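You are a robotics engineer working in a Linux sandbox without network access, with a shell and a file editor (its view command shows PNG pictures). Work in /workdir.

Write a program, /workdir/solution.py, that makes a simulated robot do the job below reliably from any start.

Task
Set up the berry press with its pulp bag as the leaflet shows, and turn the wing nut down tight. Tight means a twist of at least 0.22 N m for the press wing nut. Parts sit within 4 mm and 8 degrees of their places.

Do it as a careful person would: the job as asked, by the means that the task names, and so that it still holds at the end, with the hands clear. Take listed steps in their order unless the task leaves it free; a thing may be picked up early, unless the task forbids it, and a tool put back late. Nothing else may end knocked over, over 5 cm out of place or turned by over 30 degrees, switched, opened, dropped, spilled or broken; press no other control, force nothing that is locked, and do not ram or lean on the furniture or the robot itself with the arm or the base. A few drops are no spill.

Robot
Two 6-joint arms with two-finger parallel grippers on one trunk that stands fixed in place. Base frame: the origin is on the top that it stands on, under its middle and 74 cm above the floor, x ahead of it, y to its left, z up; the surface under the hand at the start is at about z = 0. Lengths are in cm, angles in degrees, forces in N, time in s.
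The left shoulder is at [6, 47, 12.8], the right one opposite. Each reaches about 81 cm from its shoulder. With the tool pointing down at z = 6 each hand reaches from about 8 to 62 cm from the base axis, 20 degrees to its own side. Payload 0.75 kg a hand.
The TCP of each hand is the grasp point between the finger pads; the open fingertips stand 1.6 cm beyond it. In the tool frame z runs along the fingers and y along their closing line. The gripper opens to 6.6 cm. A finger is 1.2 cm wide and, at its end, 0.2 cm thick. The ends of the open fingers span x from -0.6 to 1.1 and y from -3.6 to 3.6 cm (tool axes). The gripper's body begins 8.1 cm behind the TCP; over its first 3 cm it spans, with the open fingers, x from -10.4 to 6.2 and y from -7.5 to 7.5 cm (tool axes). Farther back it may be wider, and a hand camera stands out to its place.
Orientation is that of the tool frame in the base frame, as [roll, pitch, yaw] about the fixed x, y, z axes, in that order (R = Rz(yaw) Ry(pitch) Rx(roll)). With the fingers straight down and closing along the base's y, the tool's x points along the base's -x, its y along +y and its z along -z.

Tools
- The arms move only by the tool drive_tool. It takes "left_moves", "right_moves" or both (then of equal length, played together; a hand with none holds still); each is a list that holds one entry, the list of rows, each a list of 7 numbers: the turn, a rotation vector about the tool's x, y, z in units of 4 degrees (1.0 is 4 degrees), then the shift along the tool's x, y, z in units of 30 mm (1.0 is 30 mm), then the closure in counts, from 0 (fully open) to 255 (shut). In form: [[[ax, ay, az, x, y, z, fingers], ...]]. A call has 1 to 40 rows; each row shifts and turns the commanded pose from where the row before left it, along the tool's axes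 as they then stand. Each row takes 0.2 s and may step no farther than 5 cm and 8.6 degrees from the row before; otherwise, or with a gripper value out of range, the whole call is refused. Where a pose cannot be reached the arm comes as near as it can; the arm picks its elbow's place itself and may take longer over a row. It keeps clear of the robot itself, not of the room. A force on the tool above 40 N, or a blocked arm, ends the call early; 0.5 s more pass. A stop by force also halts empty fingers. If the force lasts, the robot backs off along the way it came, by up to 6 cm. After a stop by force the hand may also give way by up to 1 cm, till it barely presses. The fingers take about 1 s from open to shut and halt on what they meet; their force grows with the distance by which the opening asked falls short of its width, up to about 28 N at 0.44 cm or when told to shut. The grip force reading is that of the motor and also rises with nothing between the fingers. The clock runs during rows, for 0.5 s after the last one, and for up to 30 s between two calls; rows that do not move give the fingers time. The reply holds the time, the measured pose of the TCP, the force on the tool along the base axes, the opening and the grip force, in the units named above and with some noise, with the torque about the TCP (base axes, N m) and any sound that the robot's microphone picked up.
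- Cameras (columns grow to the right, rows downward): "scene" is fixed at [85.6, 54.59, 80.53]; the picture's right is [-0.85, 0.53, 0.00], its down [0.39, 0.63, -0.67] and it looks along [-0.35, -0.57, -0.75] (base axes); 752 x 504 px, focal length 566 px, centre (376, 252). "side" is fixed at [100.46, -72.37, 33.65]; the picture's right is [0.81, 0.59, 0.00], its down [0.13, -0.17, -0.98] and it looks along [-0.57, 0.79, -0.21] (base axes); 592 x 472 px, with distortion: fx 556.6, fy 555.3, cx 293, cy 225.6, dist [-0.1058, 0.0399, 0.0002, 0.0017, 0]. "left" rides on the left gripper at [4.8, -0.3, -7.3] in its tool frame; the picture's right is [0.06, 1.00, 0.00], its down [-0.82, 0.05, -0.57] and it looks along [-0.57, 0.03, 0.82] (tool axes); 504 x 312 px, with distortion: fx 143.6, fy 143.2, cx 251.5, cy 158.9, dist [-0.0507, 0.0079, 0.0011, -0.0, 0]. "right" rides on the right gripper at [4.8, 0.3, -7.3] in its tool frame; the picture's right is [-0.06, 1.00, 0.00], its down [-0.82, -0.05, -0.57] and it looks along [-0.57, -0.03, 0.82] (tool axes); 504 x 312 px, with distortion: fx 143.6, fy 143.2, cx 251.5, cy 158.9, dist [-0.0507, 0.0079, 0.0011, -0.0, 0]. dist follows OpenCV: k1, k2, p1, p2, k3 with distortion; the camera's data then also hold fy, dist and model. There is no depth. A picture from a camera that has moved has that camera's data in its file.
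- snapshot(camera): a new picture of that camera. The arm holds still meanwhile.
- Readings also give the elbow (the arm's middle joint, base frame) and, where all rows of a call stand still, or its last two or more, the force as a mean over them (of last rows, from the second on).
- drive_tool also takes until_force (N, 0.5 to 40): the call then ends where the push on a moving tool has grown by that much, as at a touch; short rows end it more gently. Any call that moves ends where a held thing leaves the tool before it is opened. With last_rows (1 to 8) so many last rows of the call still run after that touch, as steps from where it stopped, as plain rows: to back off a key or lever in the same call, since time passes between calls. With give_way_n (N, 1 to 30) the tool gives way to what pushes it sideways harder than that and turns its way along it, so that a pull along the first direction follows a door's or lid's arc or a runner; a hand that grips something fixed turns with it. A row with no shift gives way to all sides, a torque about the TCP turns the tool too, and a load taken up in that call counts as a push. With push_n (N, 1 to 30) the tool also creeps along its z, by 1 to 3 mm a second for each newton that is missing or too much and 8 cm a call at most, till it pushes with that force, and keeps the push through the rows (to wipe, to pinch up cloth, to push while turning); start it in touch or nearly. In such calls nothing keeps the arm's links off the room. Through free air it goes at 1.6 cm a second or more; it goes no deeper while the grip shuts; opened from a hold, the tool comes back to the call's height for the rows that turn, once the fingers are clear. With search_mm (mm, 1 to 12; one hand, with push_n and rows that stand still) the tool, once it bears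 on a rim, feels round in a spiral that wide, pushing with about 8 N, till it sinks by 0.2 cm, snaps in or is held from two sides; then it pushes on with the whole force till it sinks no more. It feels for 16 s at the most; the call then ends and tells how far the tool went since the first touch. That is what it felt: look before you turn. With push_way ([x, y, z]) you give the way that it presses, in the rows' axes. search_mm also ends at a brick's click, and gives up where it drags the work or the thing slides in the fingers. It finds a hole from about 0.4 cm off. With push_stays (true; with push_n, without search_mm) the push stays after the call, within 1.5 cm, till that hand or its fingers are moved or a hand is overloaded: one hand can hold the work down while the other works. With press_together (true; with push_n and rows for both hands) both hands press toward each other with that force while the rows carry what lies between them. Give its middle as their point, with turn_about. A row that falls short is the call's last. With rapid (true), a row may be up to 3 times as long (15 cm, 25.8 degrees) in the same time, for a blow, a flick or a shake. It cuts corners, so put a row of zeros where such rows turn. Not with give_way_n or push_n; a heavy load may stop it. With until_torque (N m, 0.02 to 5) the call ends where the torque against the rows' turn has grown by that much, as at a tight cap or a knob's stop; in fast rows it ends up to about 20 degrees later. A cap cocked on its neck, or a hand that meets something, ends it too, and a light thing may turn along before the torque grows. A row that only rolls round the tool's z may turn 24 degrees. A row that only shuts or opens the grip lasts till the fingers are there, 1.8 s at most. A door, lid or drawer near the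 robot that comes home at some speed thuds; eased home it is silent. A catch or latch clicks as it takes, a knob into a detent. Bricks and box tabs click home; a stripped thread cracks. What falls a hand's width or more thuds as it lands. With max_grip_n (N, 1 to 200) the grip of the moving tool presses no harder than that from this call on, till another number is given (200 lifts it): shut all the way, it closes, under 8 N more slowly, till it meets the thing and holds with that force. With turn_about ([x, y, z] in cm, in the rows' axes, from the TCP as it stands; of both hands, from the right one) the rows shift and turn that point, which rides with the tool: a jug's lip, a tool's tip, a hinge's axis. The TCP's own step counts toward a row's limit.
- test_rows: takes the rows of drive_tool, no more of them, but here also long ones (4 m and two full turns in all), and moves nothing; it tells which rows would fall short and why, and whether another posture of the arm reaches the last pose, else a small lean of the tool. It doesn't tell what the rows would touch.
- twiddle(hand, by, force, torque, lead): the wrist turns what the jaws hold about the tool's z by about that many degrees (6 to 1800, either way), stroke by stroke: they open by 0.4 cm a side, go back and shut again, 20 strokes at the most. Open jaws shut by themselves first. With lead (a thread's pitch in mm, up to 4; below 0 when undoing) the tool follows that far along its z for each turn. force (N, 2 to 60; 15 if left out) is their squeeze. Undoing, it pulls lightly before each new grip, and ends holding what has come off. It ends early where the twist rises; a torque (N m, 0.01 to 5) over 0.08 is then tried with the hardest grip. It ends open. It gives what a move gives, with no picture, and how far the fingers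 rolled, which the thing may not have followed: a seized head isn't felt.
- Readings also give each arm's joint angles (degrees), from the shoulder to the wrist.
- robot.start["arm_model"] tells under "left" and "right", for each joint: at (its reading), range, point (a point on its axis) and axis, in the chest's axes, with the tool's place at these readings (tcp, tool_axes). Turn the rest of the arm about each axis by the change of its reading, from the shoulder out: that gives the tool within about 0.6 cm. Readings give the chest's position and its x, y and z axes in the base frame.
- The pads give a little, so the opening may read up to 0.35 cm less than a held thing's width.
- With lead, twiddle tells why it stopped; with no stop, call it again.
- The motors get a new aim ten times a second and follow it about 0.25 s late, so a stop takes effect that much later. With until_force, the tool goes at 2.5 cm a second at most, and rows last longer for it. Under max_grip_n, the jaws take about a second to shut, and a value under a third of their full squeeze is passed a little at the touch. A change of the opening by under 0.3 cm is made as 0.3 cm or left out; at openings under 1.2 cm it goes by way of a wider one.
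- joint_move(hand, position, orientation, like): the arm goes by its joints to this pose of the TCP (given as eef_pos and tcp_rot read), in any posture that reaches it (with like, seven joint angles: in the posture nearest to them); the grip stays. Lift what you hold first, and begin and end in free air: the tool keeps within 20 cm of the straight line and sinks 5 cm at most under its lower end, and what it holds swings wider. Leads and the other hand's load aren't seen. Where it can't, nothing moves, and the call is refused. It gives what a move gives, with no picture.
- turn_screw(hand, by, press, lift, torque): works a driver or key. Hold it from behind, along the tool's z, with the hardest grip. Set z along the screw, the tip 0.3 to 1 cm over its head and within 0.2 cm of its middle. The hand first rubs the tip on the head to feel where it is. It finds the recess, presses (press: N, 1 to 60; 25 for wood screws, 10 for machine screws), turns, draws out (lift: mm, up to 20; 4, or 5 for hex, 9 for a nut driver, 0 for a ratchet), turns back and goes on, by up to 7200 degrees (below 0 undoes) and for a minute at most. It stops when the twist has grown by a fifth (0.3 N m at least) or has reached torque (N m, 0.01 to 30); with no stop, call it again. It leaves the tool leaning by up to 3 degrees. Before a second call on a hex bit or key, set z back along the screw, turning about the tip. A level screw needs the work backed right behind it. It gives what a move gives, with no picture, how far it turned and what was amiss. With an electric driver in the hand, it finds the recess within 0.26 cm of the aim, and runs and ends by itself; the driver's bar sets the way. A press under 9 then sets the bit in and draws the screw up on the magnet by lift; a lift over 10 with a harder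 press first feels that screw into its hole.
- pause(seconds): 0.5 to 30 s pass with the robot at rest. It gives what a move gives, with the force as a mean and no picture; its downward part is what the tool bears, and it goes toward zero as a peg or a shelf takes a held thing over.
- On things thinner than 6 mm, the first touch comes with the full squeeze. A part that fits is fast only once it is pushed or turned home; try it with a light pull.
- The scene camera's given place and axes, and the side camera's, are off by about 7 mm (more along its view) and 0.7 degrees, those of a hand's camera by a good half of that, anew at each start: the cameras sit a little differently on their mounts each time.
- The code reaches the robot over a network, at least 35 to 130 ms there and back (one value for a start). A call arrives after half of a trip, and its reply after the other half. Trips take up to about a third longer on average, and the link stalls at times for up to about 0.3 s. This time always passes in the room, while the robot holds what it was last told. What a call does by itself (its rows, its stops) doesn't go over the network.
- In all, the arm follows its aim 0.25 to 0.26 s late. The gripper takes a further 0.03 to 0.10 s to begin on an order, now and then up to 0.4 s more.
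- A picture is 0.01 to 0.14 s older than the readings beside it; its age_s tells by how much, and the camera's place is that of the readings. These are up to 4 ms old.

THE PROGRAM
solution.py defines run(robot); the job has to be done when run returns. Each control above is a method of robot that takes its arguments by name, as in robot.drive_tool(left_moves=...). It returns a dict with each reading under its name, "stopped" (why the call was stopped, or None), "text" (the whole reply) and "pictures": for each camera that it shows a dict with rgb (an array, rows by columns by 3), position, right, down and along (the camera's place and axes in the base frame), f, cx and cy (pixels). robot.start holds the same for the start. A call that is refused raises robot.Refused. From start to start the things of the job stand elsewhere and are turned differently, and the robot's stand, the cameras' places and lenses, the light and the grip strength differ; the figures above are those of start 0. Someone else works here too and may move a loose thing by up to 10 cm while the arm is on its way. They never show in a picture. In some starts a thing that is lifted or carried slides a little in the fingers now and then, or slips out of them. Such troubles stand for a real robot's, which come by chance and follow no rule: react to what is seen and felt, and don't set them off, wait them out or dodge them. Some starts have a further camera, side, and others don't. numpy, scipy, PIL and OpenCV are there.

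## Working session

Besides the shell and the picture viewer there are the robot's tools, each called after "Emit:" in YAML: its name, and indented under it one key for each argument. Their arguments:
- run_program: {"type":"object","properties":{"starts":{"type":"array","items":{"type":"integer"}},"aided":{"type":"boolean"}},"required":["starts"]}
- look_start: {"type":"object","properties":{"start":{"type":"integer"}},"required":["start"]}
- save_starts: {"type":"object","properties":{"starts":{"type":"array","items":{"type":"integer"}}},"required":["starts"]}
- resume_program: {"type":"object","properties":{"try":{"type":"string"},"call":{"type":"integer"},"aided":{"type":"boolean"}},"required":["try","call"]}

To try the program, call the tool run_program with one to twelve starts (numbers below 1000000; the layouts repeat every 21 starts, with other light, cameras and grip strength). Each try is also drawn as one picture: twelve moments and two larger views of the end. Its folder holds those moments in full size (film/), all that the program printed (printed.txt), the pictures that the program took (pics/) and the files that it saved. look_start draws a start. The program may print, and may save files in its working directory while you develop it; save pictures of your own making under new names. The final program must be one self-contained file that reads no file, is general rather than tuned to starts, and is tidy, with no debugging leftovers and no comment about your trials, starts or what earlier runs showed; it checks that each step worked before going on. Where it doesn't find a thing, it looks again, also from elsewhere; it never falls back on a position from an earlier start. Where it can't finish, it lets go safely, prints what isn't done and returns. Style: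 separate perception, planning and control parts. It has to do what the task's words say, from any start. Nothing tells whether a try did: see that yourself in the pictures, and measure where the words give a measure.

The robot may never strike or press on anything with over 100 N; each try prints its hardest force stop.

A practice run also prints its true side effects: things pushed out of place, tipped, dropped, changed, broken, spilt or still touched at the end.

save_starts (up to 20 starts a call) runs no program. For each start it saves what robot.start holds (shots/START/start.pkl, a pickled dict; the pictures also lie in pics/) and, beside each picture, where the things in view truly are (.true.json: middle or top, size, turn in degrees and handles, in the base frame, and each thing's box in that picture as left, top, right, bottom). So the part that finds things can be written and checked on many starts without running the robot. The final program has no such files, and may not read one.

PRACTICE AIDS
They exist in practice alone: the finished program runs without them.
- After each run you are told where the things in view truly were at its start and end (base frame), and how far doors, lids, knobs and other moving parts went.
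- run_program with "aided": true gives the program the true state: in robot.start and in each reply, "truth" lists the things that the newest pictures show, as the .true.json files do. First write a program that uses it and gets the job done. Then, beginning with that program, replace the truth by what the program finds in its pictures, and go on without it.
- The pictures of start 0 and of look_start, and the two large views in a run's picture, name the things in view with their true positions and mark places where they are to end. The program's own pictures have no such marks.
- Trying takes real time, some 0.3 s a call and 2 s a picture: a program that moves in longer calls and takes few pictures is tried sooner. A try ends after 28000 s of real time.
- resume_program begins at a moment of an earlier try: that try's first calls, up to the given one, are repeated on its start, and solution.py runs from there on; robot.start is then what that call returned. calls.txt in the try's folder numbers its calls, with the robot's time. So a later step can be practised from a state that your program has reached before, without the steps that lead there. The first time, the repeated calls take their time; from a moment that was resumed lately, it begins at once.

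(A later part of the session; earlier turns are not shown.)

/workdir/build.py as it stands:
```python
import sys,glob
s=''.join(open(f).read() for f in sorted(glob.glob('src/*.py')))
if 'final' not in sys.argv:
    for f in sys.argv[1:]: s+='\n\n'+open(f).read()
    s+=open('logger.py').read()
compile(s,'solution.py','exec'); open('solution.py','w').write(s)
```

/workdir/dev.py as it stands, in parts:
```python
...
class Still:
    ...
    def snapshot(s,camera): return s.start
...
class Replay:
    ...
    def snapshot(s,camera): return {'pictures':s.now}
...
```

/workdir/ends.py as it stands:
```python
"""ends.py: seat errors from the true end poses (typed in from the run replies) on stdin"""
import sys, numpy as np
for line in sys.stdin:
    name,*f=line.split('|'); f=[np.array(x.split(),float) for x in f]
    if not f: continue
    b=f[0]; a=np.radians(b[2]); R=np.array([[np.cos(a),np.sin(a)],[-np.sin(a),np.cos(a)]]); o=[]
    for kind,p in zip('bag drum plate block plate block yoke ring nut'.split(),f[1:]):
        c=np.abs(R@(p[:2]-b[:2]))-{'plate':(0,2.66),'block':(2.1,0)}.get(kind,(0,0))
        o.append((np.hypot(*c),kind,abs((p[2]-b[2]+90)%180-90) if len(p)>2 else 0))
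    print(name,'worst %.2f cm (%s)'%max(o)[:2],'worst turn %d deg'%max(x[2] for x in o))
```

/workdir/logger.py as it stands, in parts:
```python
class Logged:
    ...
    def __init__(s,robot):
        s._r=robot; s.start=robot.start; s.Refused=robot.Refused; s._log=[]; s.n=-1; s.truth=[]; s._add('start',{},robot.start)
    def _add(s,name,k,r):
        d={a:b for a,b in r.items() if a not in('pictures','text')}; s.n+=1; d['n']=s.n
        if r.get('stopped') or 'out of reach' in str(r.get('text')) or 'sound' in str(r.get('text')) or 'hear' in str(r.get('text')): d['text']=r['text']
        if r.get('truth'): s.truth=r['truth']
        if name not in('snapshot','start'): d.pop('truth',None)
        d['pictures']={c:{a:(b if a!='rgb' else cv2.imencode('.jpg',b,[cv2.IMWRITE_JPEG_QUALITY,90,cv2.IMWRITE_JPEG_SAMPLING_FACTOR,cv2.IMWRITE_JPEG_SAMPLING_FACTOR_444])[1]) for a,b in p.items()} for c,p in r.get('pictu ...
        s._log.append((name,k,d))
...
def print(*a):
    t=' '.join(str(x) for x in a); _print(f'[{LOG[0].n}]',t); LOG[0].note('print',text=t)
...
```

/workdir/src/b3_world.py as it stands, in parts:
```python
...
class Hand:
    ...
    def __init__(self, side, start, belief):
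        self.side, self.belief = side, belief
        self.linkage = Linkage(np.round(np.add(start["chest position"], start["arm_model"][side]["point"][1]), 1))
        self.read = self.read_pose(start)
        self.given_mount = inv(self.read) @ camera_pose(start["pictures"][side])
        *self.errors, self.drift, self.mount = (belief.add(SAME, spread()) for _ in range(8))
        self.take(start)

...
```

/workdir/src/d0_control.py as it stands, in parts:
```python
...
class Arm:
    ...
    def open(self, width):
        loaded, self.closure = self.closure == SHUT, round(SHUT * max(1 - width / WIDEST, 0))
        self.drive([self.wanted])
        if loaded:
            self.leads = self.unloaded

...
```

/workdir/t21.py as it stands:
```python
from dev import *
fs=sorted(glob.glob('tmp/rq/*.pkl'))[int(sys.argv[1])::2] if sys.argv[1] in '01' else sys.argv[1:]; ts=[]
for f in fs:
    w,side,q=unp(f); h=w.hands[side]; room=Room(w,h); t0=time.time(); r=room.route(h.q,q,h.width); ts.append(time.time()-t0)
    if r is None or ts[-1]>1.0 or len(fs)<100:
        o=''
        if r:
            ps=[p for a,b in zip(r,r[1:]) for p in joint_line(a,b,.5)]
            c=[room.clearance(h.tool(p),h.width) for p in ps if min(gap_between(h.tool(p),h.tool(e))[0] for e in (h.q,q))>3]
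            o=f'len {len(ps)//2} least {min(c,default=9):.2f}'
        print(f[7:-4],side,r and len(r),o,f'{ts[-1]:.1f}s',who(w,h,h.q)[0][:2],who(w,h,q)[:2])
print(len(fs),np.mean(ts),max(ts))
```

```bash
cd /workdir && python - <<'EOF'
s=open('logger.py').read()
s=s.replace("s._r=robot; s.start=robot.start; s.Refused=robot.Refused; s._log=[]; s.n=-1; s.truth=[]; s._add('start',{},robot.start)",
"""s._r=robot; s.start=dict(robot.start); s.Refused=robot.Refused; s._log=[]; s.n=-1; s.truth=[]
        if not {'left','right','scene'}<=set(s.start.get('pictures',{})):
            s.start['pictures']={c:robot.snapshot(camera=c)['pictures'][c] for c in ('left','right','scene')}
            s.start.setdefault('arm_model',{k:{'point':[None,[6,y,0]]} for k,y in (('left',47),('right',-47))})
        s._add('start',{},s.start)""")
open('logger.py','w').write(s)
import pickle; d=pickle.load(open('shots/2018/start.pkl','rb')); print(d['arm_model']['left']['point'][1],d['arm_model']['right']['point'][1],d['chest position'])
EOF
python build.py; sed -n 28,37p runs/054_start2018/calls.txt
```

```text
[6.0, 47.0, 0.0] [6.0, -47.0, 0.0] [-0.02, 0.0, 12.8]
28 56.2 s drive_tool
29 57.1 s drive_tool
30 58.9 s drive_tool
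31 65.2 s drive_tool
32 67.5 s drive_tool
33 67.6 s snapshot
34 67.7 s snapshot
35 67.8 s snapshot
36 67.9 s snapshot
37 73.5 s drive_tool
```

Emit:
resume_program:
  try: "054_start2018"
  call: 32

```text
start 2018: the program ran to its end; ended at 1366 s after 1044 calls; force stops 0; side effects: none; picture: runs/057_start2018/film.png
truly, at the start (base frame, cm): berry press base middle [39.8, -0.5, 9.3], turned 84.0 degrees; drain grate middle [51.9, -13.4, 2.2], turned 84.0 degrees; berry pulp bag middle [48.4, -35.5, 2.9], turned -170.0 degrees; slatted press drum middle [34.0, -21.0, 4.4], turned 84.0 degrees; half-round press plate middle [34.6, 17.2, 2.5], turned 84.0 degrees; press block middle [40.7, 25.8, 1.9], turned 86.0 degrees; half-round press plate middle [45.2, 34.6, 2.3], turned -102.0 degrees; press block middle [58.0, 20.3, 1.9], turned 90.0 degrees; press yoke middle [46.8, 17.0, 2.2], turned -101.0 degrees; thrust ring middle [58.7, -1.0, 1.4], turned -81.0 degrees; press wing nut middle [56.2, 33.7, 1.8], turned -76.0 degrees; leaflet middle [18.0, 2.0, 14.2], turned 84.0 degrees; project board middle [34.3, 0.1, 0.5], turned 84.0 degrees
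truly, at the end (base frame, cm): berry press base middle [39.8, -0.6, 9.3], turned 83.0 degrees; drain grate middle [39.8, -0.5, 5.0], turned 61.0 degrees; berry pulp bag middle [39.9, -0.6, 6.3], turned 138.0 degrees; slatted press drum middle [39.8, -0.5, 7.2], turned 84.0 degrees; half-round press plate middle [42.5, -0.9, 9.9], turned -97.0 degrees; press block middle [39.6, -2.7, 11.9], turned -97.0 degrees; half-round press plate middle [37.3, -0.3, 9.9], turned 83.0 degrees; press block middle [40.1, 1.5, 11.9], turned 83.0 degrees; press yoke middle [39.8, -0.6, 13.6], turned -97.0 degrees; thrust ring middle [39.8, -0.5, 15.4], turned -49.0 degrees; press wing nut middle [39.8, -0.6, 17.3], turned -132.0 degrees; leaflet middle [18.1, 1.9, 14.2], turned 84.0 degrees; project board middle [34.3, 0.1, 0.5], turned 84.0 degrees
[1041] The press is set up and its wing nut is tight.
```

```bash
cd /workdir && export OMP_NUM_THREADS=1 OPENBLAS_NUM_THREADS=1; python tl.py 057_start2018 28 46 | cut -c1-130; (python t21.py 0 > tmp/n0.txt & python t21.py 1 > tmp/n1.txt; wait); grep -c None tmp/n0.txt tmp/n1.txt; tail -qn1 tmp/n0.txt tmp/n1.txt; cat tmp/n0.txt tmp/n1.txt | awk '$6=="least" && ($7<0.29 || $5>165)' | cut -c1-120
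```

```text
28 r [ 42.66 -11.63   2.49] lag [ 0.02  0.02 -0.03] F [12  5 -3] w 4.2
29 r [ 42.61 -11.65   2.51] lag [-0.03 -0.   -0.  ] F [4 2 0] w 2.25
30 LOOK ['right']  grate 0.52 [ 42.71 -11.71   0.95] tilt 0.6
31 r [ 43.3  -14.24   1.17] lag [-0.06  0.   -0.19] F [13  6 -3] w 2.25
32 r [ 43.31 -14.3    4.51] lag [ 0.02 -0.06 -0.16] F [ 3  2 -6] w 2.25
34 LOOK ['right', 'scene']  grate 0.73 [ 43.28 -14.26   4.51] tilt 0.5
34 # carry grate right cost 0.6 skew 0 base lean 54
35 r [39.99 -0.76 19.29] lag [0.16 0.03 0.1 ] F [2 0 4] w 2.25
37 LOOK ['right', 'scene']  grate 0.68 [39.84 -0.69 19.38] tilt 0.2
39 LOOK ['right', 'scene']  grate 0.69 [39.84 -0.69 19.38] tilt 0.2
39 # lower grate right cost 0.6 skew 0 base lean 54
40 r [39.8  -0.58 18.6 ] lag [-0.06  0.07  0.11] F [-9 -7 -1] w 2.25
42 LOOK ['right', 'scene']  grate 0.69 [39.83 -0.58 18.63] tilt 0.6
43 r [39.87 -0.53 18.52] lag [0.05 0.09 0.32] F [6 4 2] w 2.25
44 r [39.81 -0.53 18.34] lag [0.   0.09 0.14] F [-2 -2  2] w 2.25
45 r [39.8  -0.53 18.33] lag [-0.01  0.09  0.12] F [-1  0  2] w 2.25
46 r [39.71 -0.6  18.22] lag [-0.09  0.03  0.02] F [1 2 3] w 2.25
tmp/n0.txt:0
tmp/n1.txt:0
640 0.5199702199548483 11.703993797302246
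639 0.6056492638326774 9.94042181968689
15_14_plate_carry left 4 len 92 least 0.28 2.9s (0.66, 'leaflet') [(-0.1, 'base', 0.3), (1.06, 'leaflet', 0.44)]
07_11_plate_carry left 4 len 90 least 0.10 1.0s (1.89, 'block') [(-0.1, 'base', 0.3), (1.03, 'leaflet', 0.44)]
22_20_block_meet left 2 len 57 least 0.01 2.5s (0.34, 'leaflet') [(0.87, 'leaflet', 0.5), (7.38, 'base', 0.3)]
29_17_plate_carry left 5 len 45 least 0.27 1.1s (3.18, 'block') [(-0.1, 'base', 0.3), (1.59, 'leaflet', 0.9)]
```

```bash
cd /workdir && python build.py final && cp solution.py old/final_058.py && cp -r src old/src_058 && python unused.py; awk 'length>120' solution.py | wc -l; grep -nE "truth|pickle|open\(['\"f]|Logged|/workdir" solution.py | grep -v "arm.open"; wc -l solution.py
```

```text
[] 2239
0
2238 solution.py
```

Emit:
run_program:
  starts: [2100,2101,2102,2103,2104,2105,2106,2107,2108,2109,2110]

```text
start 2100: the program ran to its end; ended at 1282 s after 1040 calls; force stops 0; side effects: none; picture: runs/058_start2100/film.png
truly, at the start (base frame, cm): berry press base middle [40.2, -1.3, 9.3], turned 87.0 degrees; drain grate middle [53.1, -13.5, 2.2], turned 87.0 degrees; berry pulp bag middle [51.0, -31.5, 2.9], turned 25.0 degrees; slatted press drum middle [35.6, -22.1, 4.4], turned 87.0 degrees; half-round press plate middle [33.9, 16.0, 2.5], turned 87.0 degrees; press block middle [39.5, 25.0, 1.9], turned 89.0 degrees; half-round press plate middle [52.3, 15.6, 2.5], turned 103.0 degrees; press block middle [29.7, 29.8, 1.9], turned -81.0 degrees; press yoke middle [57.2, -2.7, 2.2], turned 30.0 degrees; thrust ring middle [41.1, 31.1, 1.4], turned -81.0 degrees; press wing nut middle [50.6, 34.9, 1.7], turned -98.0 degrees; leaflet middle [18.3, -0.2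, 14.2], turned 87.0 degrees; project board middle [34.7, -1.0, 0.5], turned 87.0 degrees
truly, at the end (base frame, cm): berry press base middle [40.2, -1.3, 9.3], turned 87.0 degrees; berry pulp bag middle [40.1, -1.2, 6.3], turned 2.0 degrees; slatted press drum middle [40.0, -1.3, 7.2], turned 27.0 degrees; half-round press plate middle [42.7, -1.5, 9.9], turned -93.0 degrees; press block middle [40.2, 0.8, 11.9], turned -93.0 degrees; half-round press plate middle [37.4, -1.2, 9.9], turned 87.0 degrees; press block middle [39.9, -3.4, 11.9], turned 87.0 degrees; press yoke middle [40.1, -1.4, 13.6], turned 88.0 degrees; thrust ring middle [40.3, -1.3, 15.4], turned -59.0 degrees; press wing nut middle [40.2, -1.3, 17.3], turned 53.0 degrees; project board middle [34.7, -1.1, 0.5], turned 87.0 degrees; leaflet middle [18.3, -0.2, 14.2], turned 87.0 degrees
The press is set up and its wing nut is tight.

start 2101: the program ran to its end; ended at 1529 s after 1174 calls; force stops 0; side effects: none; picture: runs/058_start2101/film.png
truly, at the start (base frame, cm): berry press base middle [51.0, 1.3, 9.3], turned 97.0 degrees; drain grate middle [62.5, -12.2, 2.2], turned 100.0 degrees; berry pulp bag middle [63.2, -32.5, 2.7], turned -7.0 degrees; slatted press drum middle [50.0, -20.0, 4.4], turned 97.0 degrees; half-round press plate middle [41.9, 17.3, 2.5], turned 97.0 degrees; press block middle [45.8, 27.1, 1.9], turned 99.0 degrees; half-round press plate middle [64.8, 21.4, 2.5], turned -29.0 degrees; press block middle [46.4, 36.5, 1.7], turned 4.0 degrees; press yoke middle [59.5, 32.5, 2.2], turned -145.0 degrees; thrust ring middle [53.4, 15.1, 1.4], turned -121.0 degrees; press wing nut middle [36.2, 32.6, 2.3], turned 107.0 degrees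; leaflet middle [29.2, -1.3, 14.2], turned 97.0 degrees; project board middle [45.5, 0.6, 0.5], turned 97.0 degrees
truly, at the end (base frame, cm): berry press base middle [51.0, 1.3, 9.3], turned 96.0 degrees; berry pulp bag middle [51.0, 1.2, 6.3], turned 38.0 degrees; slatted press drum middle [51.1, 1.2, 7.2], turned 31.0 degrees; half-round press plate middle [48.4, 0.9, 9.9], turned 97.0 degrees; press block middle [51.1, -0.8, 11.9], turned -83.0 degrees; half-round press plate middle [53.7, 1.5, 9.9], turned -83.0 degrees; press block middle [50.9, 3.3, 11.9], turned 96.0 degrees; press yoke middle [50.9, 1.3, 13.6], turned 97.0 degrees; thrust ring middle [51.1, 1.3, 15.4], turned -76.0 degrees; press wing nut middle [51.0, 1.3, 17.3], turned 73.0 degrees; leaflet middle [29.3, -1.3, 14.2], turned 97.0 degrees; project board middle [45.5, 0.6, 0.5], turned 97.0 degrees
The press is set up and its wing nut is tight.

start 2102: the program ran to its end; ended at 1326 s after 1124 calls; force stops 0; side effects: none; picture: runs/058_start2102/film.png
truly, at the start (base frame, cm): berry press base middle [39.8, -0.5, 9.3], turned 84.0 degrees; drain grate middle [51.9, -13.4, 2.2], turned 84.0 degrees; berry pulp bag middle [48.4, -35.5, 2.9], turned -170.0 degrees; slatted press drum middle [34.0, -20.9, 4.4], turned 84.0 degrees; half-round press plate middle [34.6, 17.2, 2.5], turned 84.0 degrees; press block middle [40.7, 25.8, 1.9], turned 86.0 degrees; half-round press plate middle [45.2, 34.6, 2.3], turned -102.0 degrees; press block middle [58.0, 20.3, 1.9], turned 90.0 degrees; press yoke middle [46.8, 17.0, 2.2], turned -101.0 degrees; thrust ring middle [58.7, -1.0, 1.4], turned -81.0 degrees; press wing nut middle [56.1, 33.7, 1.8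], turned -76.0 degrees; leaflet middle [18.0, 2.0, 14.2], turned 84.0 degrees; project board middle [34.3, 0.1, 0.5], turned 84.0 degrees
truly, at the end (base frame, cm): berry press base middle [39.8, -0.5, 9.3], turned 83.0 degrees; berry pulp bag middle [39.7, -0.5, 6.3], turned 99.0 degrees; slatted press drum middle [39.8, -0.4, 7.2], turned 6.0 degrees; half-round press plate middle [42.5, -0.8, 9.9], turned -97.0 degrees; press block middle [39.6, -2.6, 11.9], turned -96.0 degrees; half-round press plate middle [37.2, -0.2, 9.9], turned 83.0 degrees; press block middle [40.0, 1.6, 11.9], turned 83.0 degrees; press yoke middle [39.8, -0.5, 13.6], turned -96.0 degrees; thrust ring middle [39.8, -0.6, 15.4], turned -55.0 degrees; press wing nut middle [39.8, -0.5, 17.3], turned -170.0 degrees; leaflet middle [18.1, 2.0, 14.2], turned 84.0 degrees; project board middle [34.3, 0.1, 0.5], turned 84.0 degrees
The press is set up and its wing nut is tight.

start 2103: the program ran to its end; ended at 1309 s after 1096 calls; force stops 0; side effects: none; picture: runs/058_start2103/film.png
truly, at the start (base frame, cm): berry press base middle [40.7, 0.8, 9.3], turned 93.0 degrees; drain grate middle [54.8, -10.0, 2.2], turned 93.0 degrees; berry pulp bag middle [60.0, -25.3, 2.9], turned 92.0 degrees; slatted press drum middle [40.6, -25.4, 4.4], turned 153.0 degrees; half-round press plate middle [32.7, 17.3, 2.5], turned 93.0 degrees; press block middle [37.3, 26.8, 1.9], turned 95.0 degrees; half-round press plate middle [42.9, 17.9, 2.5], turned -87.0 degrees; press block middle [26.1, 29.7, 1.9], turned 19.0 degrees; press yoke middle [54.0, 20.7, 2.2], turned -6.0 degrees; thrust ring middle [62.8, -0.2, 1.0], turned -90.0 degrees; press wing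 nut middle [59.0, 27.4, 2.3], turned 161.0 degrees; leaflet middle [18.9, -0.5, 14.2], turned 93.0 degrees; project board middle [35.2, 0.4, 0.5], turned 93.0 degrees
truly, at the end (base frame, cm): berry press base middle [40.7, 0.6, 9.3], turned 93.0 degrees; berry pulp bag middle [40.7, 0.6, 6.3], turned 76.0 degrees; slatted press drum middle [40.6, 0.5, 7.2], turned 144.0 degrees; half-round press plate middle [38.0, 0.4, 9.9], turned 93.0 degrees; press block middle [40.5, 2.7, 11.9], turned -87.0 degrees; half-round press plate middle [43.4, 0.6, 9.9], turned -87.0 degrees; press block middle [40.7, -1.5, 11.9], turned 92.0 degrees; press yoke middle [40.6, 0.6, 13.6], turned -87.0 degrees; thrust ring middle [40.7, 0.5, 15.4], turned -4.0 degrees; press wing nut middle [40.7, 0.6, 17.3], turned 58.0 degrees; project board middle [35.2, 0.4, 0.5], turned 93.0 degrees; leaflet middle [18.9, -0.5, 14.2], turned 93.0 degrees
Setback: the nut isn't where it was
The press is set up and its wing nut is tight.

start 2104: the program ran to its end; ended at 1342 s after 1074 calls; force stops 0; side effects: none; picture: runs/058_start2104/film.png
truly, at the start (base frame, cm): berry press base middle [41.3, -2.0, 9.3], turned 91.0 degrees; drain grate middle [54.9, -13.3, 2.2], turned 91.0 degrees; berry pulp bag middle [58.0, -27.9, 2.9], turned -178.0 degrees; slatted press drum middle [38.1, -23.0, 4.4], turned 91.0 degrees; half-round press plate middle [33.9, 14.9, 2.5], turned 91.0 degrees; press block middle [38.9, 24.2, 1.9], turned 93.0 degrees; half-round press plate middle [44.1, 15.1, 2.5], turned -89.0 degrees; press block middle [57.8, 23.3, 1.9], turned 91.0 degrees; press yoke middle [60.0, 16.6, 2.2], turned -136.0 degrees; thrust ring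 middle [54.8, -3.3, 1.4], turned -38.0 degrees; press wing nut middle [55.2, 27.7, 2.3], turned 173.0 degrees; leaflet middle [19.4, -2.3, 14.2], turned 91.0 degrees; project board middle [35.8, -2.0, 0.5], turned 91.0 degrees
truly, at the end (base frame, cm): berry press base middle [41.3, -2.0, 9.3], turned 91.0 degrees; berry pulp bag middle [41.3, -2.0, 6.3], turned -125.0 degrees; slatted press drum middle [41.4, -1.9, 7.2], turned 37.0 degrees; half-round press plate middle [38.7, -2.0, 9.9], turned 91.0 degrees; press block middle [41.4, 0.2, 11.9], turned -89.0 degrees; half-round press plate middle [44.1, -1.9, 9.9], turned -89.0 degrees; press block middle [41.3, -4.1, 11.9], turned -89.0 degrees; press yoke middle [41.4, -2.0, 13.6], turned -89.0 degrees; thrust ring middle [41.3, -2.1, 15.4], turned -33.0 degrees; press wing nut middle [41.3, -2.0, 17.3], turned 49.0 degrees; project board middle [35.8, -2.0, 0.5], turned 91.0 degrees; leaflet middle [19.4, -2.3, 14.2], turned 91.0 degrees
Setback: the bag isn't where it was
The press is set up and its wing nut is tight.

start 2105: the program ran to its end; ended at 1296 s after 1027 calls; force stops 0; side effects: none; picture: runs/058_start2105/film.png
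truly, at the start (base frame, cm): berry press base middle [43.2, -4.7, 9.3], turned 98.0 degrees; drain grate middle [62.2, -13.3, 2.2], turned -153.0 degrees; berry pulp bag middle [62.2, -33.5, 2.9], turned -148.0 degrees; slatted press drum middle [42.8, -26.0, 4.4], turned 98.0 degrees; half-round press plate middle [33.6, 11.0, 2.5], turned 98.0 degrees; press block middle [37.3, 20.9, 1.9], turned 100.0 degrees; half-round press plate middle [43.7, 12.5, 2.5], turned -82.0 degrees; press block middle [36.1, 28.2, 1.9], turned -92.0 degrees; press yoke middle [57.5, 28.3, 2.2], turned -80.0 degrees; thrust ring middle [63.5, 14.1, 0.5], turned -49.0 degrees; press wing nut middle [46.7, 24.7, 2.3], turned 17.0 degrees; leaflet middle [21.5, -8.0, 14.2], turned 98.0 degrees; project board middle [37.7, -5.6, 0.5], turned 98.0 degrees
truly, at the end (base frame, cm): berry press base middle [43.1, -4.8, 9.3], turned 98.0 degrees; berry pulp bag middle [43.2, -4.9, 6.3], turned -124.0 degrees; slatted press drum middle [43.0, -4.7, 7.2], turned 27.0 degrees; half-round press plate middle [40.6, -5.2, 9.9], turned 99.0 degrees; press block middle [43.4, -6.9, 11.9], turned 99.0 degrees; half-round press plate middle [45.7, -4.4, 9.9], turned -81.0 degrees; press block middle [42.8, -2.8, 11.9], turned -81.0 degrees; press yoke middle [43.2, -4.7, 13.6], turned -81.0 degrees; thrust ring middle [43.2, -4.7, 15.4], turned -134.0 degrees; press wing nut middle [43.1, -4.8, 17.3], turned -115.0 degrees; leaflet middle [21.5, -8.0, 14.2], turned 98.0 degrees; project board middle [37.7, -5.6, 0.5], turned 98.0 degrees
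The press is set up and its wing nut is tight.

start 2106: the program ran to its end; ended at 1351 s after 1044 calls; force stops 0; side effects: none; picture: runs/058_start2106/film.png
truly, at the start (base frame, cm): berry press base middle [43.3, -4.3, 9.3], turned 83.0 degrees; drain grate middle [60.4, -5.7, 2.2], turned 151.0 degrees; berry pulp bag middle [51.2, -34.2, 2.9], turned -83.0 degrees; slatted press drum middle [37.1, -24.6, 4.4], turned 83.0 degrees; half-round press plate middle [38.4, 13.5, 2.5], turned 83.0 degrees; press block middle [44.7, 22.0, 1.9], turned 85.0 degrees; half-round press plate middle [48.6, 12.2, 2.5], turned -97.0 degrees; press block middle [34.8, 26.7, 1.9], turned -163.0 degrees; press yoke middle [61.7, 20.9, 2.2], turned 19.0 degrees; thrust ring middle [53.6, 25.6, 1.4], turned -158.0 degrees; press wing nut middle [64.1, 6.8, 2.3], turned -122.0 degrees; leaflet middle [21.6, -1.4, 14.2], turned 83.0 degrees; project board middle [37.8, -3.6, 0.5], turned 83.0 degrees
truly, at the end (base frame, cm): berry press base middle [43.3, -4.3, 9.3], turned 82.0 degrees; berry pulp bag middle [43.2, -4.3, 6.3], turned -113.0 degrees; slatted press drum middle [43.1, -4.1, 7.2], turned 86.0 degrees; half-round press plate middle [40.7, -3.9, 9.9], turned 82.0 degrees; press block middle [43.0, -6.3, 11.9], turned -97.0 degrees; half-round press plate middle [45.8, -4.6, 9.9], turned -98.0 degrees; press block middle [43.5, -2.2, 11.9], turned -98.0 degrees; press yoke middle [43.3, -4.2, 13.6], turned -98.0 degrees; thrust ring middle [43.2, -4.2, 15.4], turned -111.0 degrees; press wing nut middle [43.3, -4.3, 17.3], turned -154.0 degrees; project board middle [37.8, -3.6, 0.5], turned 83.0 degrees; leaflet middle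 [21.6, -1.4, 14.2], turned 83.0 degrees
The press is set up and its wing nut is tight.

start 2107: the program ran to its end; ended at 1516 s after 1205 calls; force stops 0; side effects: none; picture: runs/058_start2107/film.png
truly, at the start (base frame, cm): berry press base middle [42.9, -2.3, 9.3], turned 87.0 degrees; drain grate middle [58.0, -14.7, 2.2], turned -82.0 degrees; berry pulp bag middle [52.6, -36.7, 2.9], turned 95.0 degrees; slatted press drum middle [38.3, -23.1, 4.4], turned 87.0 degrees; half-round press plate middle [36.7, 15.0, 2.5], turned 87.0 degrees; press block middle [42.2, 23.9, 1.9], turned 89.0 degrees; half-round press plate middle [49.9, 14.8, 2.5], turned 113.0 degrees; press block middle [34.3, 27.0, 1.9], turned 5.0 degrees; press yoke middle [60.6, 18.4, 2.2], turned -47.0 degrees; thrust ring middle [64.9, 3.0, 1.1], turned -39.0 degrees; press wing nut middle [53.5, 34.0, 1.3], turned 40.0 degrees; leaflet middle [21.0, -1.2, 14.2], turned 87.0 degrees; project board middle [37.4, -2.0, 0.5], turned 87.0 degrees
truly, at the end (base frame, cm): berry press base middle [42.9, -2.3, 9.3], turned 87.0 degrees; berry pulp bag middle [42.8, -2.4, 6.3], turned 67.0 degrees; slatted press drum middle [42.9, -2.3, 7.2], turned -23.0 degrees; half-round press plate middle [45.6, -2.5, 9.9], turned -93.0 degrees; press block middle [42.7, -4.5, 11.9], turned 88.0 degrees; half-round press plate middle [40.3, -2.3, 9.9], turned 87.0 degrees; press block middle [43.0, -0.3, 11.9], turned 88.0 degrees; press yoke middle [42.9, -2.3, 13.6], turned -93.0 degrees; thrust ring middle [43.0, -2.3, 15.4], turned -113.0 degrees; press wing nut middle [42.9, -2.3, 17.3], turned -143.0 degrees; project board middle [37.4, -2.0, 0.5], turned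 87.0 degrees; leaflet middle [21.1, -1.2, 14.2], turned 87.0 degrees
Setback: the plate isn't where it was
Setback: the left hand is empty
The press is set up and its wing nut is tight.

start 2108: the program ran to its end; ended at 1443 s after 1226 calls; force stops 0; side effects: none; picture: runs/058_start2108/film.png
truly, at the start (base frame, cm): berry press base middle [40.7, -3.1, 9.3], turned 85.0 degrees; drain grate middle [53.2, -15.6, 2.2], turned 85.0 degrees; berry pulp bag middle [50.9, -37.1, 2.9], turned -64.0 degrees; slatted press drum middle [35.5, -23.7, 4.4], turned 85.0 degrees; half-round press plate middle [39.3, 15.8, 2.5], turned 14.0 degrees; press block middle [40.8, 23.2, 1.9], turned 87.0 degrees; half-round press plate middle [63.0, 21.2, 2.5], turned 81.0 degrees; press block middle [32.0, 28.1, 1.9], turned -95.0 degrees; press yoke middle [59.7, 10.1, 2.2], turned 59.0 degrees; thrust ring middle [59.0, -3.9, 1.4], turned -118.0 degrees; press wing nut middle [54.6, 29.2, 2.3], turned -31.0 degrees; leaflet middle [18.9, -1.3, 14.2], turned 85.0 degrees; project board middle [35.2, -2.6, 0.5], turned 85.0 degrees
truly, at the end (base frame, cm): berry press base middle [40.7, -3.0, 9.3], turned 85.0 degrees; berry pulp bag middle [40.8, -3.1, 6.3], turned -149.0 degrees; slatted press drum middle [40.7, -3.0, 7.2], turned 96.0 degrees; half-round press plate middle [38.0, -2.9, 9.9], turned 85.0 degrees; press block middle [40.5, -5.1, 11.9], turned 85.0 degrees; half-round press plate middle [43.3, -3.3, 9.9], turned -94.0 degrees; press block middle [40.9, -0.9, 11.9], turned 86.0 degrees; press yoke middle [40.8, -3.0, 13.6], turned 85.0 degrees; thrust ring middle [40.7, -3.1, 15.4], turned -108.0 degrees; press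 wing nut middle [40.7, -3.0, 17.3], turned -115.0 degrees; project board middle [35.2, -2.6, 0.5], turned 85.0 degrees; leaflet middle [18.9, -1.3, 14.2], turned 85.0 degrees
The press is set up and its wing nut is tight.

start 2109: the program ran to its end; ended at 1279 s after 1024 calls; force stops 0; side effects: none; picture: runs/058_start2109/film.png
truly, at the start (base frame, cm): berry press base middle [43.4, 1.0, 9.3], turned 93.0 degrees; drain grate middle [59.5, -2.0, 2.2], turned 110.0 degrees; berry pulp bag middle [57.3, -33.1, 2.8], turned -135.0 degrees; slatted press drum middle [41.0, -20.2, 4.4], turned 93.0 degrees; half-round press plate middle [35.4, 17.6, 2.5], turned 93.0 degrees; press block middle [38.9, 28.8, 1.9], turned -63.0 degrees; half-round press plate middle [52.3, 23.8, 2.5], turned 91.0 degrees; press block middle [60.9, 31.4, 1.9], turned -154.0 degrees; press yoke middle [52.1, 36.8, 1.9], turned -166.0 degrees; thrust ring middle [56.6, 14.5, 1.4], turned -155.0 degrees; press wing nut middle [62.2, 13.9, 2.3], turned 86.0 degrees; leaflet middle [21.6, -0.1, 14.2], turned 93.0 degrees; project board middle [37.9, 0.7, 0.5], turned 93.0 degrees
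truly, at the end (base frame, cm): berry press base middle [43.5, 1.0, 9.3], turned 92.0 degrees; berry pulp bag middle [43.4, 0.8, 6.3], turned -49.0 degrees; slatted press drum middle [43.5, 1.0, 7.2], turned 6.0 degrees; half-round press plate middle [46.1, 1.0, 9.9], turned -88.0 degrees; press block middle [43.5, -1.2, 11.9], turned 93.0 degrees; half-round press plate middle [40.7, 0.8, 9.9], turned 92.0 degrees; press block middle [43.4, 3.0, 11.9], turned -87.0 degrees; press yoke middle [43.5, 0.9, 13.6], turned 92.0 degrees; thrust ring middle [43.5, 1.0, 15.4], turned 145.0 degrees; press wing nut middle [43.5, 1.0, 17.3], turned 49.0 degrees; leaflet middle [21.6, -0.1, 14.2], turned 93.0 degrees; project board middle [37.9, 0.7, 0.5], turned 93.0 degrees
The press is set up and its wing nut is tight.

start 2110: the program ran to its end; ended at 1512 s after 1223 calls; force stops 0; side effects: none; picture: runs/058_start2110/film.png
truly, at the start (base frame, cm): berry press base middle [46.0, -2.2, 9.3], turned 83.0 degrees; drain grate middle [61.3, -9.2, 2.2], turned 158.0 degrees; berry pulp bag middle [57.2, -35.0, 2.9], turned 49.0 degrees; slatted press drum middle [39.8, -22.5, 4.4], turned 83.0 degrees; half-round press plate middle [41.1, 15.6, 2.5], turned 83.0 degrees; press block middle [47.4, 24.1, 1.9], turned 85.0 degrees; half-round press plate middle [51.3, 14.3, 2.5], turned -97.0 degrees; press block middle [43.9, 30.9, 1.9], turned 69.0 degrees; press yoke middle [62.5, 6.1, 2.2], turned -126.0 degrees; thrust ring middle [67.8, 24.0, 1.4], turned 81.0 degrees; press wing nut middle [60.2, 30.1, 2.3], turned 125.0 degrees; leaflet middle [24.3, 0.7, 14.2], turned 83.0 degrees; project board middle [40.6, -1.5, 0.5], turned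 83.0 degrees
truly, at the end (base frame, cm): berry press base middle [46.0, -2.2, 9.3], turned 82.0 degrees; berry pulp bag middle [45.9, -2.4, 6.3], turned 24.0 degrees; slatted press drum middle [46.1, -2.1, 7.2], turned 19.0 degrees; half-round press plate middle [43.4, -1.8, 9.9], turned 82.0 degrees; press block middle [45.8, -4.3, 11.9], turned -98.0 degrees; half-round press plate middle [48.7, -2.5, 9.9], turned -97.0 degrees; press block middle [46.4, -0.1, 11.9], turned -97.0 degrees; press yoke middle [46.0, -2.1, 13.6], turned -99.0 degrees; thrust ring middle [46.1, -2.2, 15.4], turned 40.0 degrees; press wing nut middle [46.0, -2.2, 17.3], turned 50.0 degrees; leaflet middle [24.3, 0.7, 14.2], turned 83.0 degrees; project board middle [40.6, -1.5, 0.5], turned 83.0 degrees
Setback: the left hand is empty
Setback: the left hand is empty
The press is set up and its wing nut is tight.
```

```bash
cd /workdir && cmp solution.py old/final_058.py && python ends.py <<'EOF'
2100|40.2 -1.3 87|40.1 -1.2|40.0 -1.3|42.7 -1.5 -93|40.2 0.8 -93|37.4 -1.2 87|39.9 -3.4 87|40.1 -1.4 88|40.3 -1.3|40.2 -1.3
2101|51.0 1.3 96|51.0 1.2|51.1 1.2|48.4 0.9 97|51.1 -0.8 -83|53.7 1.5 -83|50.9 3.3 96|50.9 1.3 97|51.1 1.3|51.0 1.3
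2102|39.8 -0.5 83|39.7 -0.5|39.8 -0.4|42.5 -0.8 -97|39.6 -2.6 -96|37.2 -0.2 83|40.0 1.6 83|39.8 -0.5 -96|39.8 -0.6|39.8 -0.5
2103|40.7 0.6 93|40.7 0.6|40.6 0.5|38.0 0.4 93|40.5 2.7 -87|43.4 0.6 -87|40.7 -1.5 92|40.6 0.6 -87|40.7 0.5|40.7 0.6
2104|41.3 -2.0 91|41.3 -2.0|41.4 -1.9|38.7 -2.0 91|41.4 0.2 -89|44.1 -1.9 -89|41.3 -4.1 -89|41.4 -2.0 -89|41.3 -2.1|41.3 -2.0
2105|43.1 -4.8 98|43.2 -4.9|43.0 -4.7|40.6 -5.2 99|43.4 -6.9 99|45.7 -4.4 -81|42.8 -2.8 -81|43.2 -4.7 -81|43.2 -4.7|43.1 -4.8
2106|43.3 -4.3 82|43.2 -4.3|43.1 -4.1|40.7 -3.9 82|43.0 -6.3 -97|45.8 -4.6 -98|43.5 -2.2 -98|43.3 -4.2 -98|43.2 -4.2|43.3 -4.3
2107|42.9 -2.3 87|42.8 -2.4|42.9 -2.3|45.6 -2.5 -93|42.7 -4.5 88|40.3 -2.3 87|43.0 -0.3 88|42.9 -2.3 -93|43.0 -2.3|42.9 -2.3
2108|40.7 -3.0 85|40.8 -3.1|40.7 -3.0|38.0 -2.9 85|40.5 -5.1 85|43.3 -3.3 -94|40.9 -0.9 86|40.8 -3.0 85|40.7 -3.1|40.7 -3.0
2109|43.5 1.0 92|43.4 0.8|43.5 1.0|46.1 1.0 -88|43.5 -1.2 93|40.7 0.8 92|43.4 3.0 -87|43.5 0.9 92|43.5 1.0|43.5 1.0
2110|46.0 -2.2 82|45.9 -2.4|46.1 -2.1|43.4 -1.8 82|45.8 -4.3 -98|48.7 -2.5 -97|46.4 -0.1 -97|46.0 -2.1 -99|46.1 -2.2|46.0 -2.2
EOF
```

```text
2100 worst 0.20 cm (drum) worst turn 1 deg
2101 worst 0.15 cm (block) worst turn 1 deg
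2102 worst 0.10 cm (ring) worst turn 1 deg
2103 worst 0.15 cm (plate) worst turn 1 deg
2104 worst 0.17 cm (block) worst turn 0 deg
2105 worst 0.14 cm (bag) worst turn 1 deg
2106 worst 0.28 cm (drum) worst turn 1 deg
2107 worst 0.15 cm (plate) worst turn 1 deg
2108 worst 0.14 cm (bag) worst turn 1 deg
2109 worst 0.22 cm (bag) worst turn 1 deg
2110 worst 0.22 cm (bag) worst turn 1 deg
```

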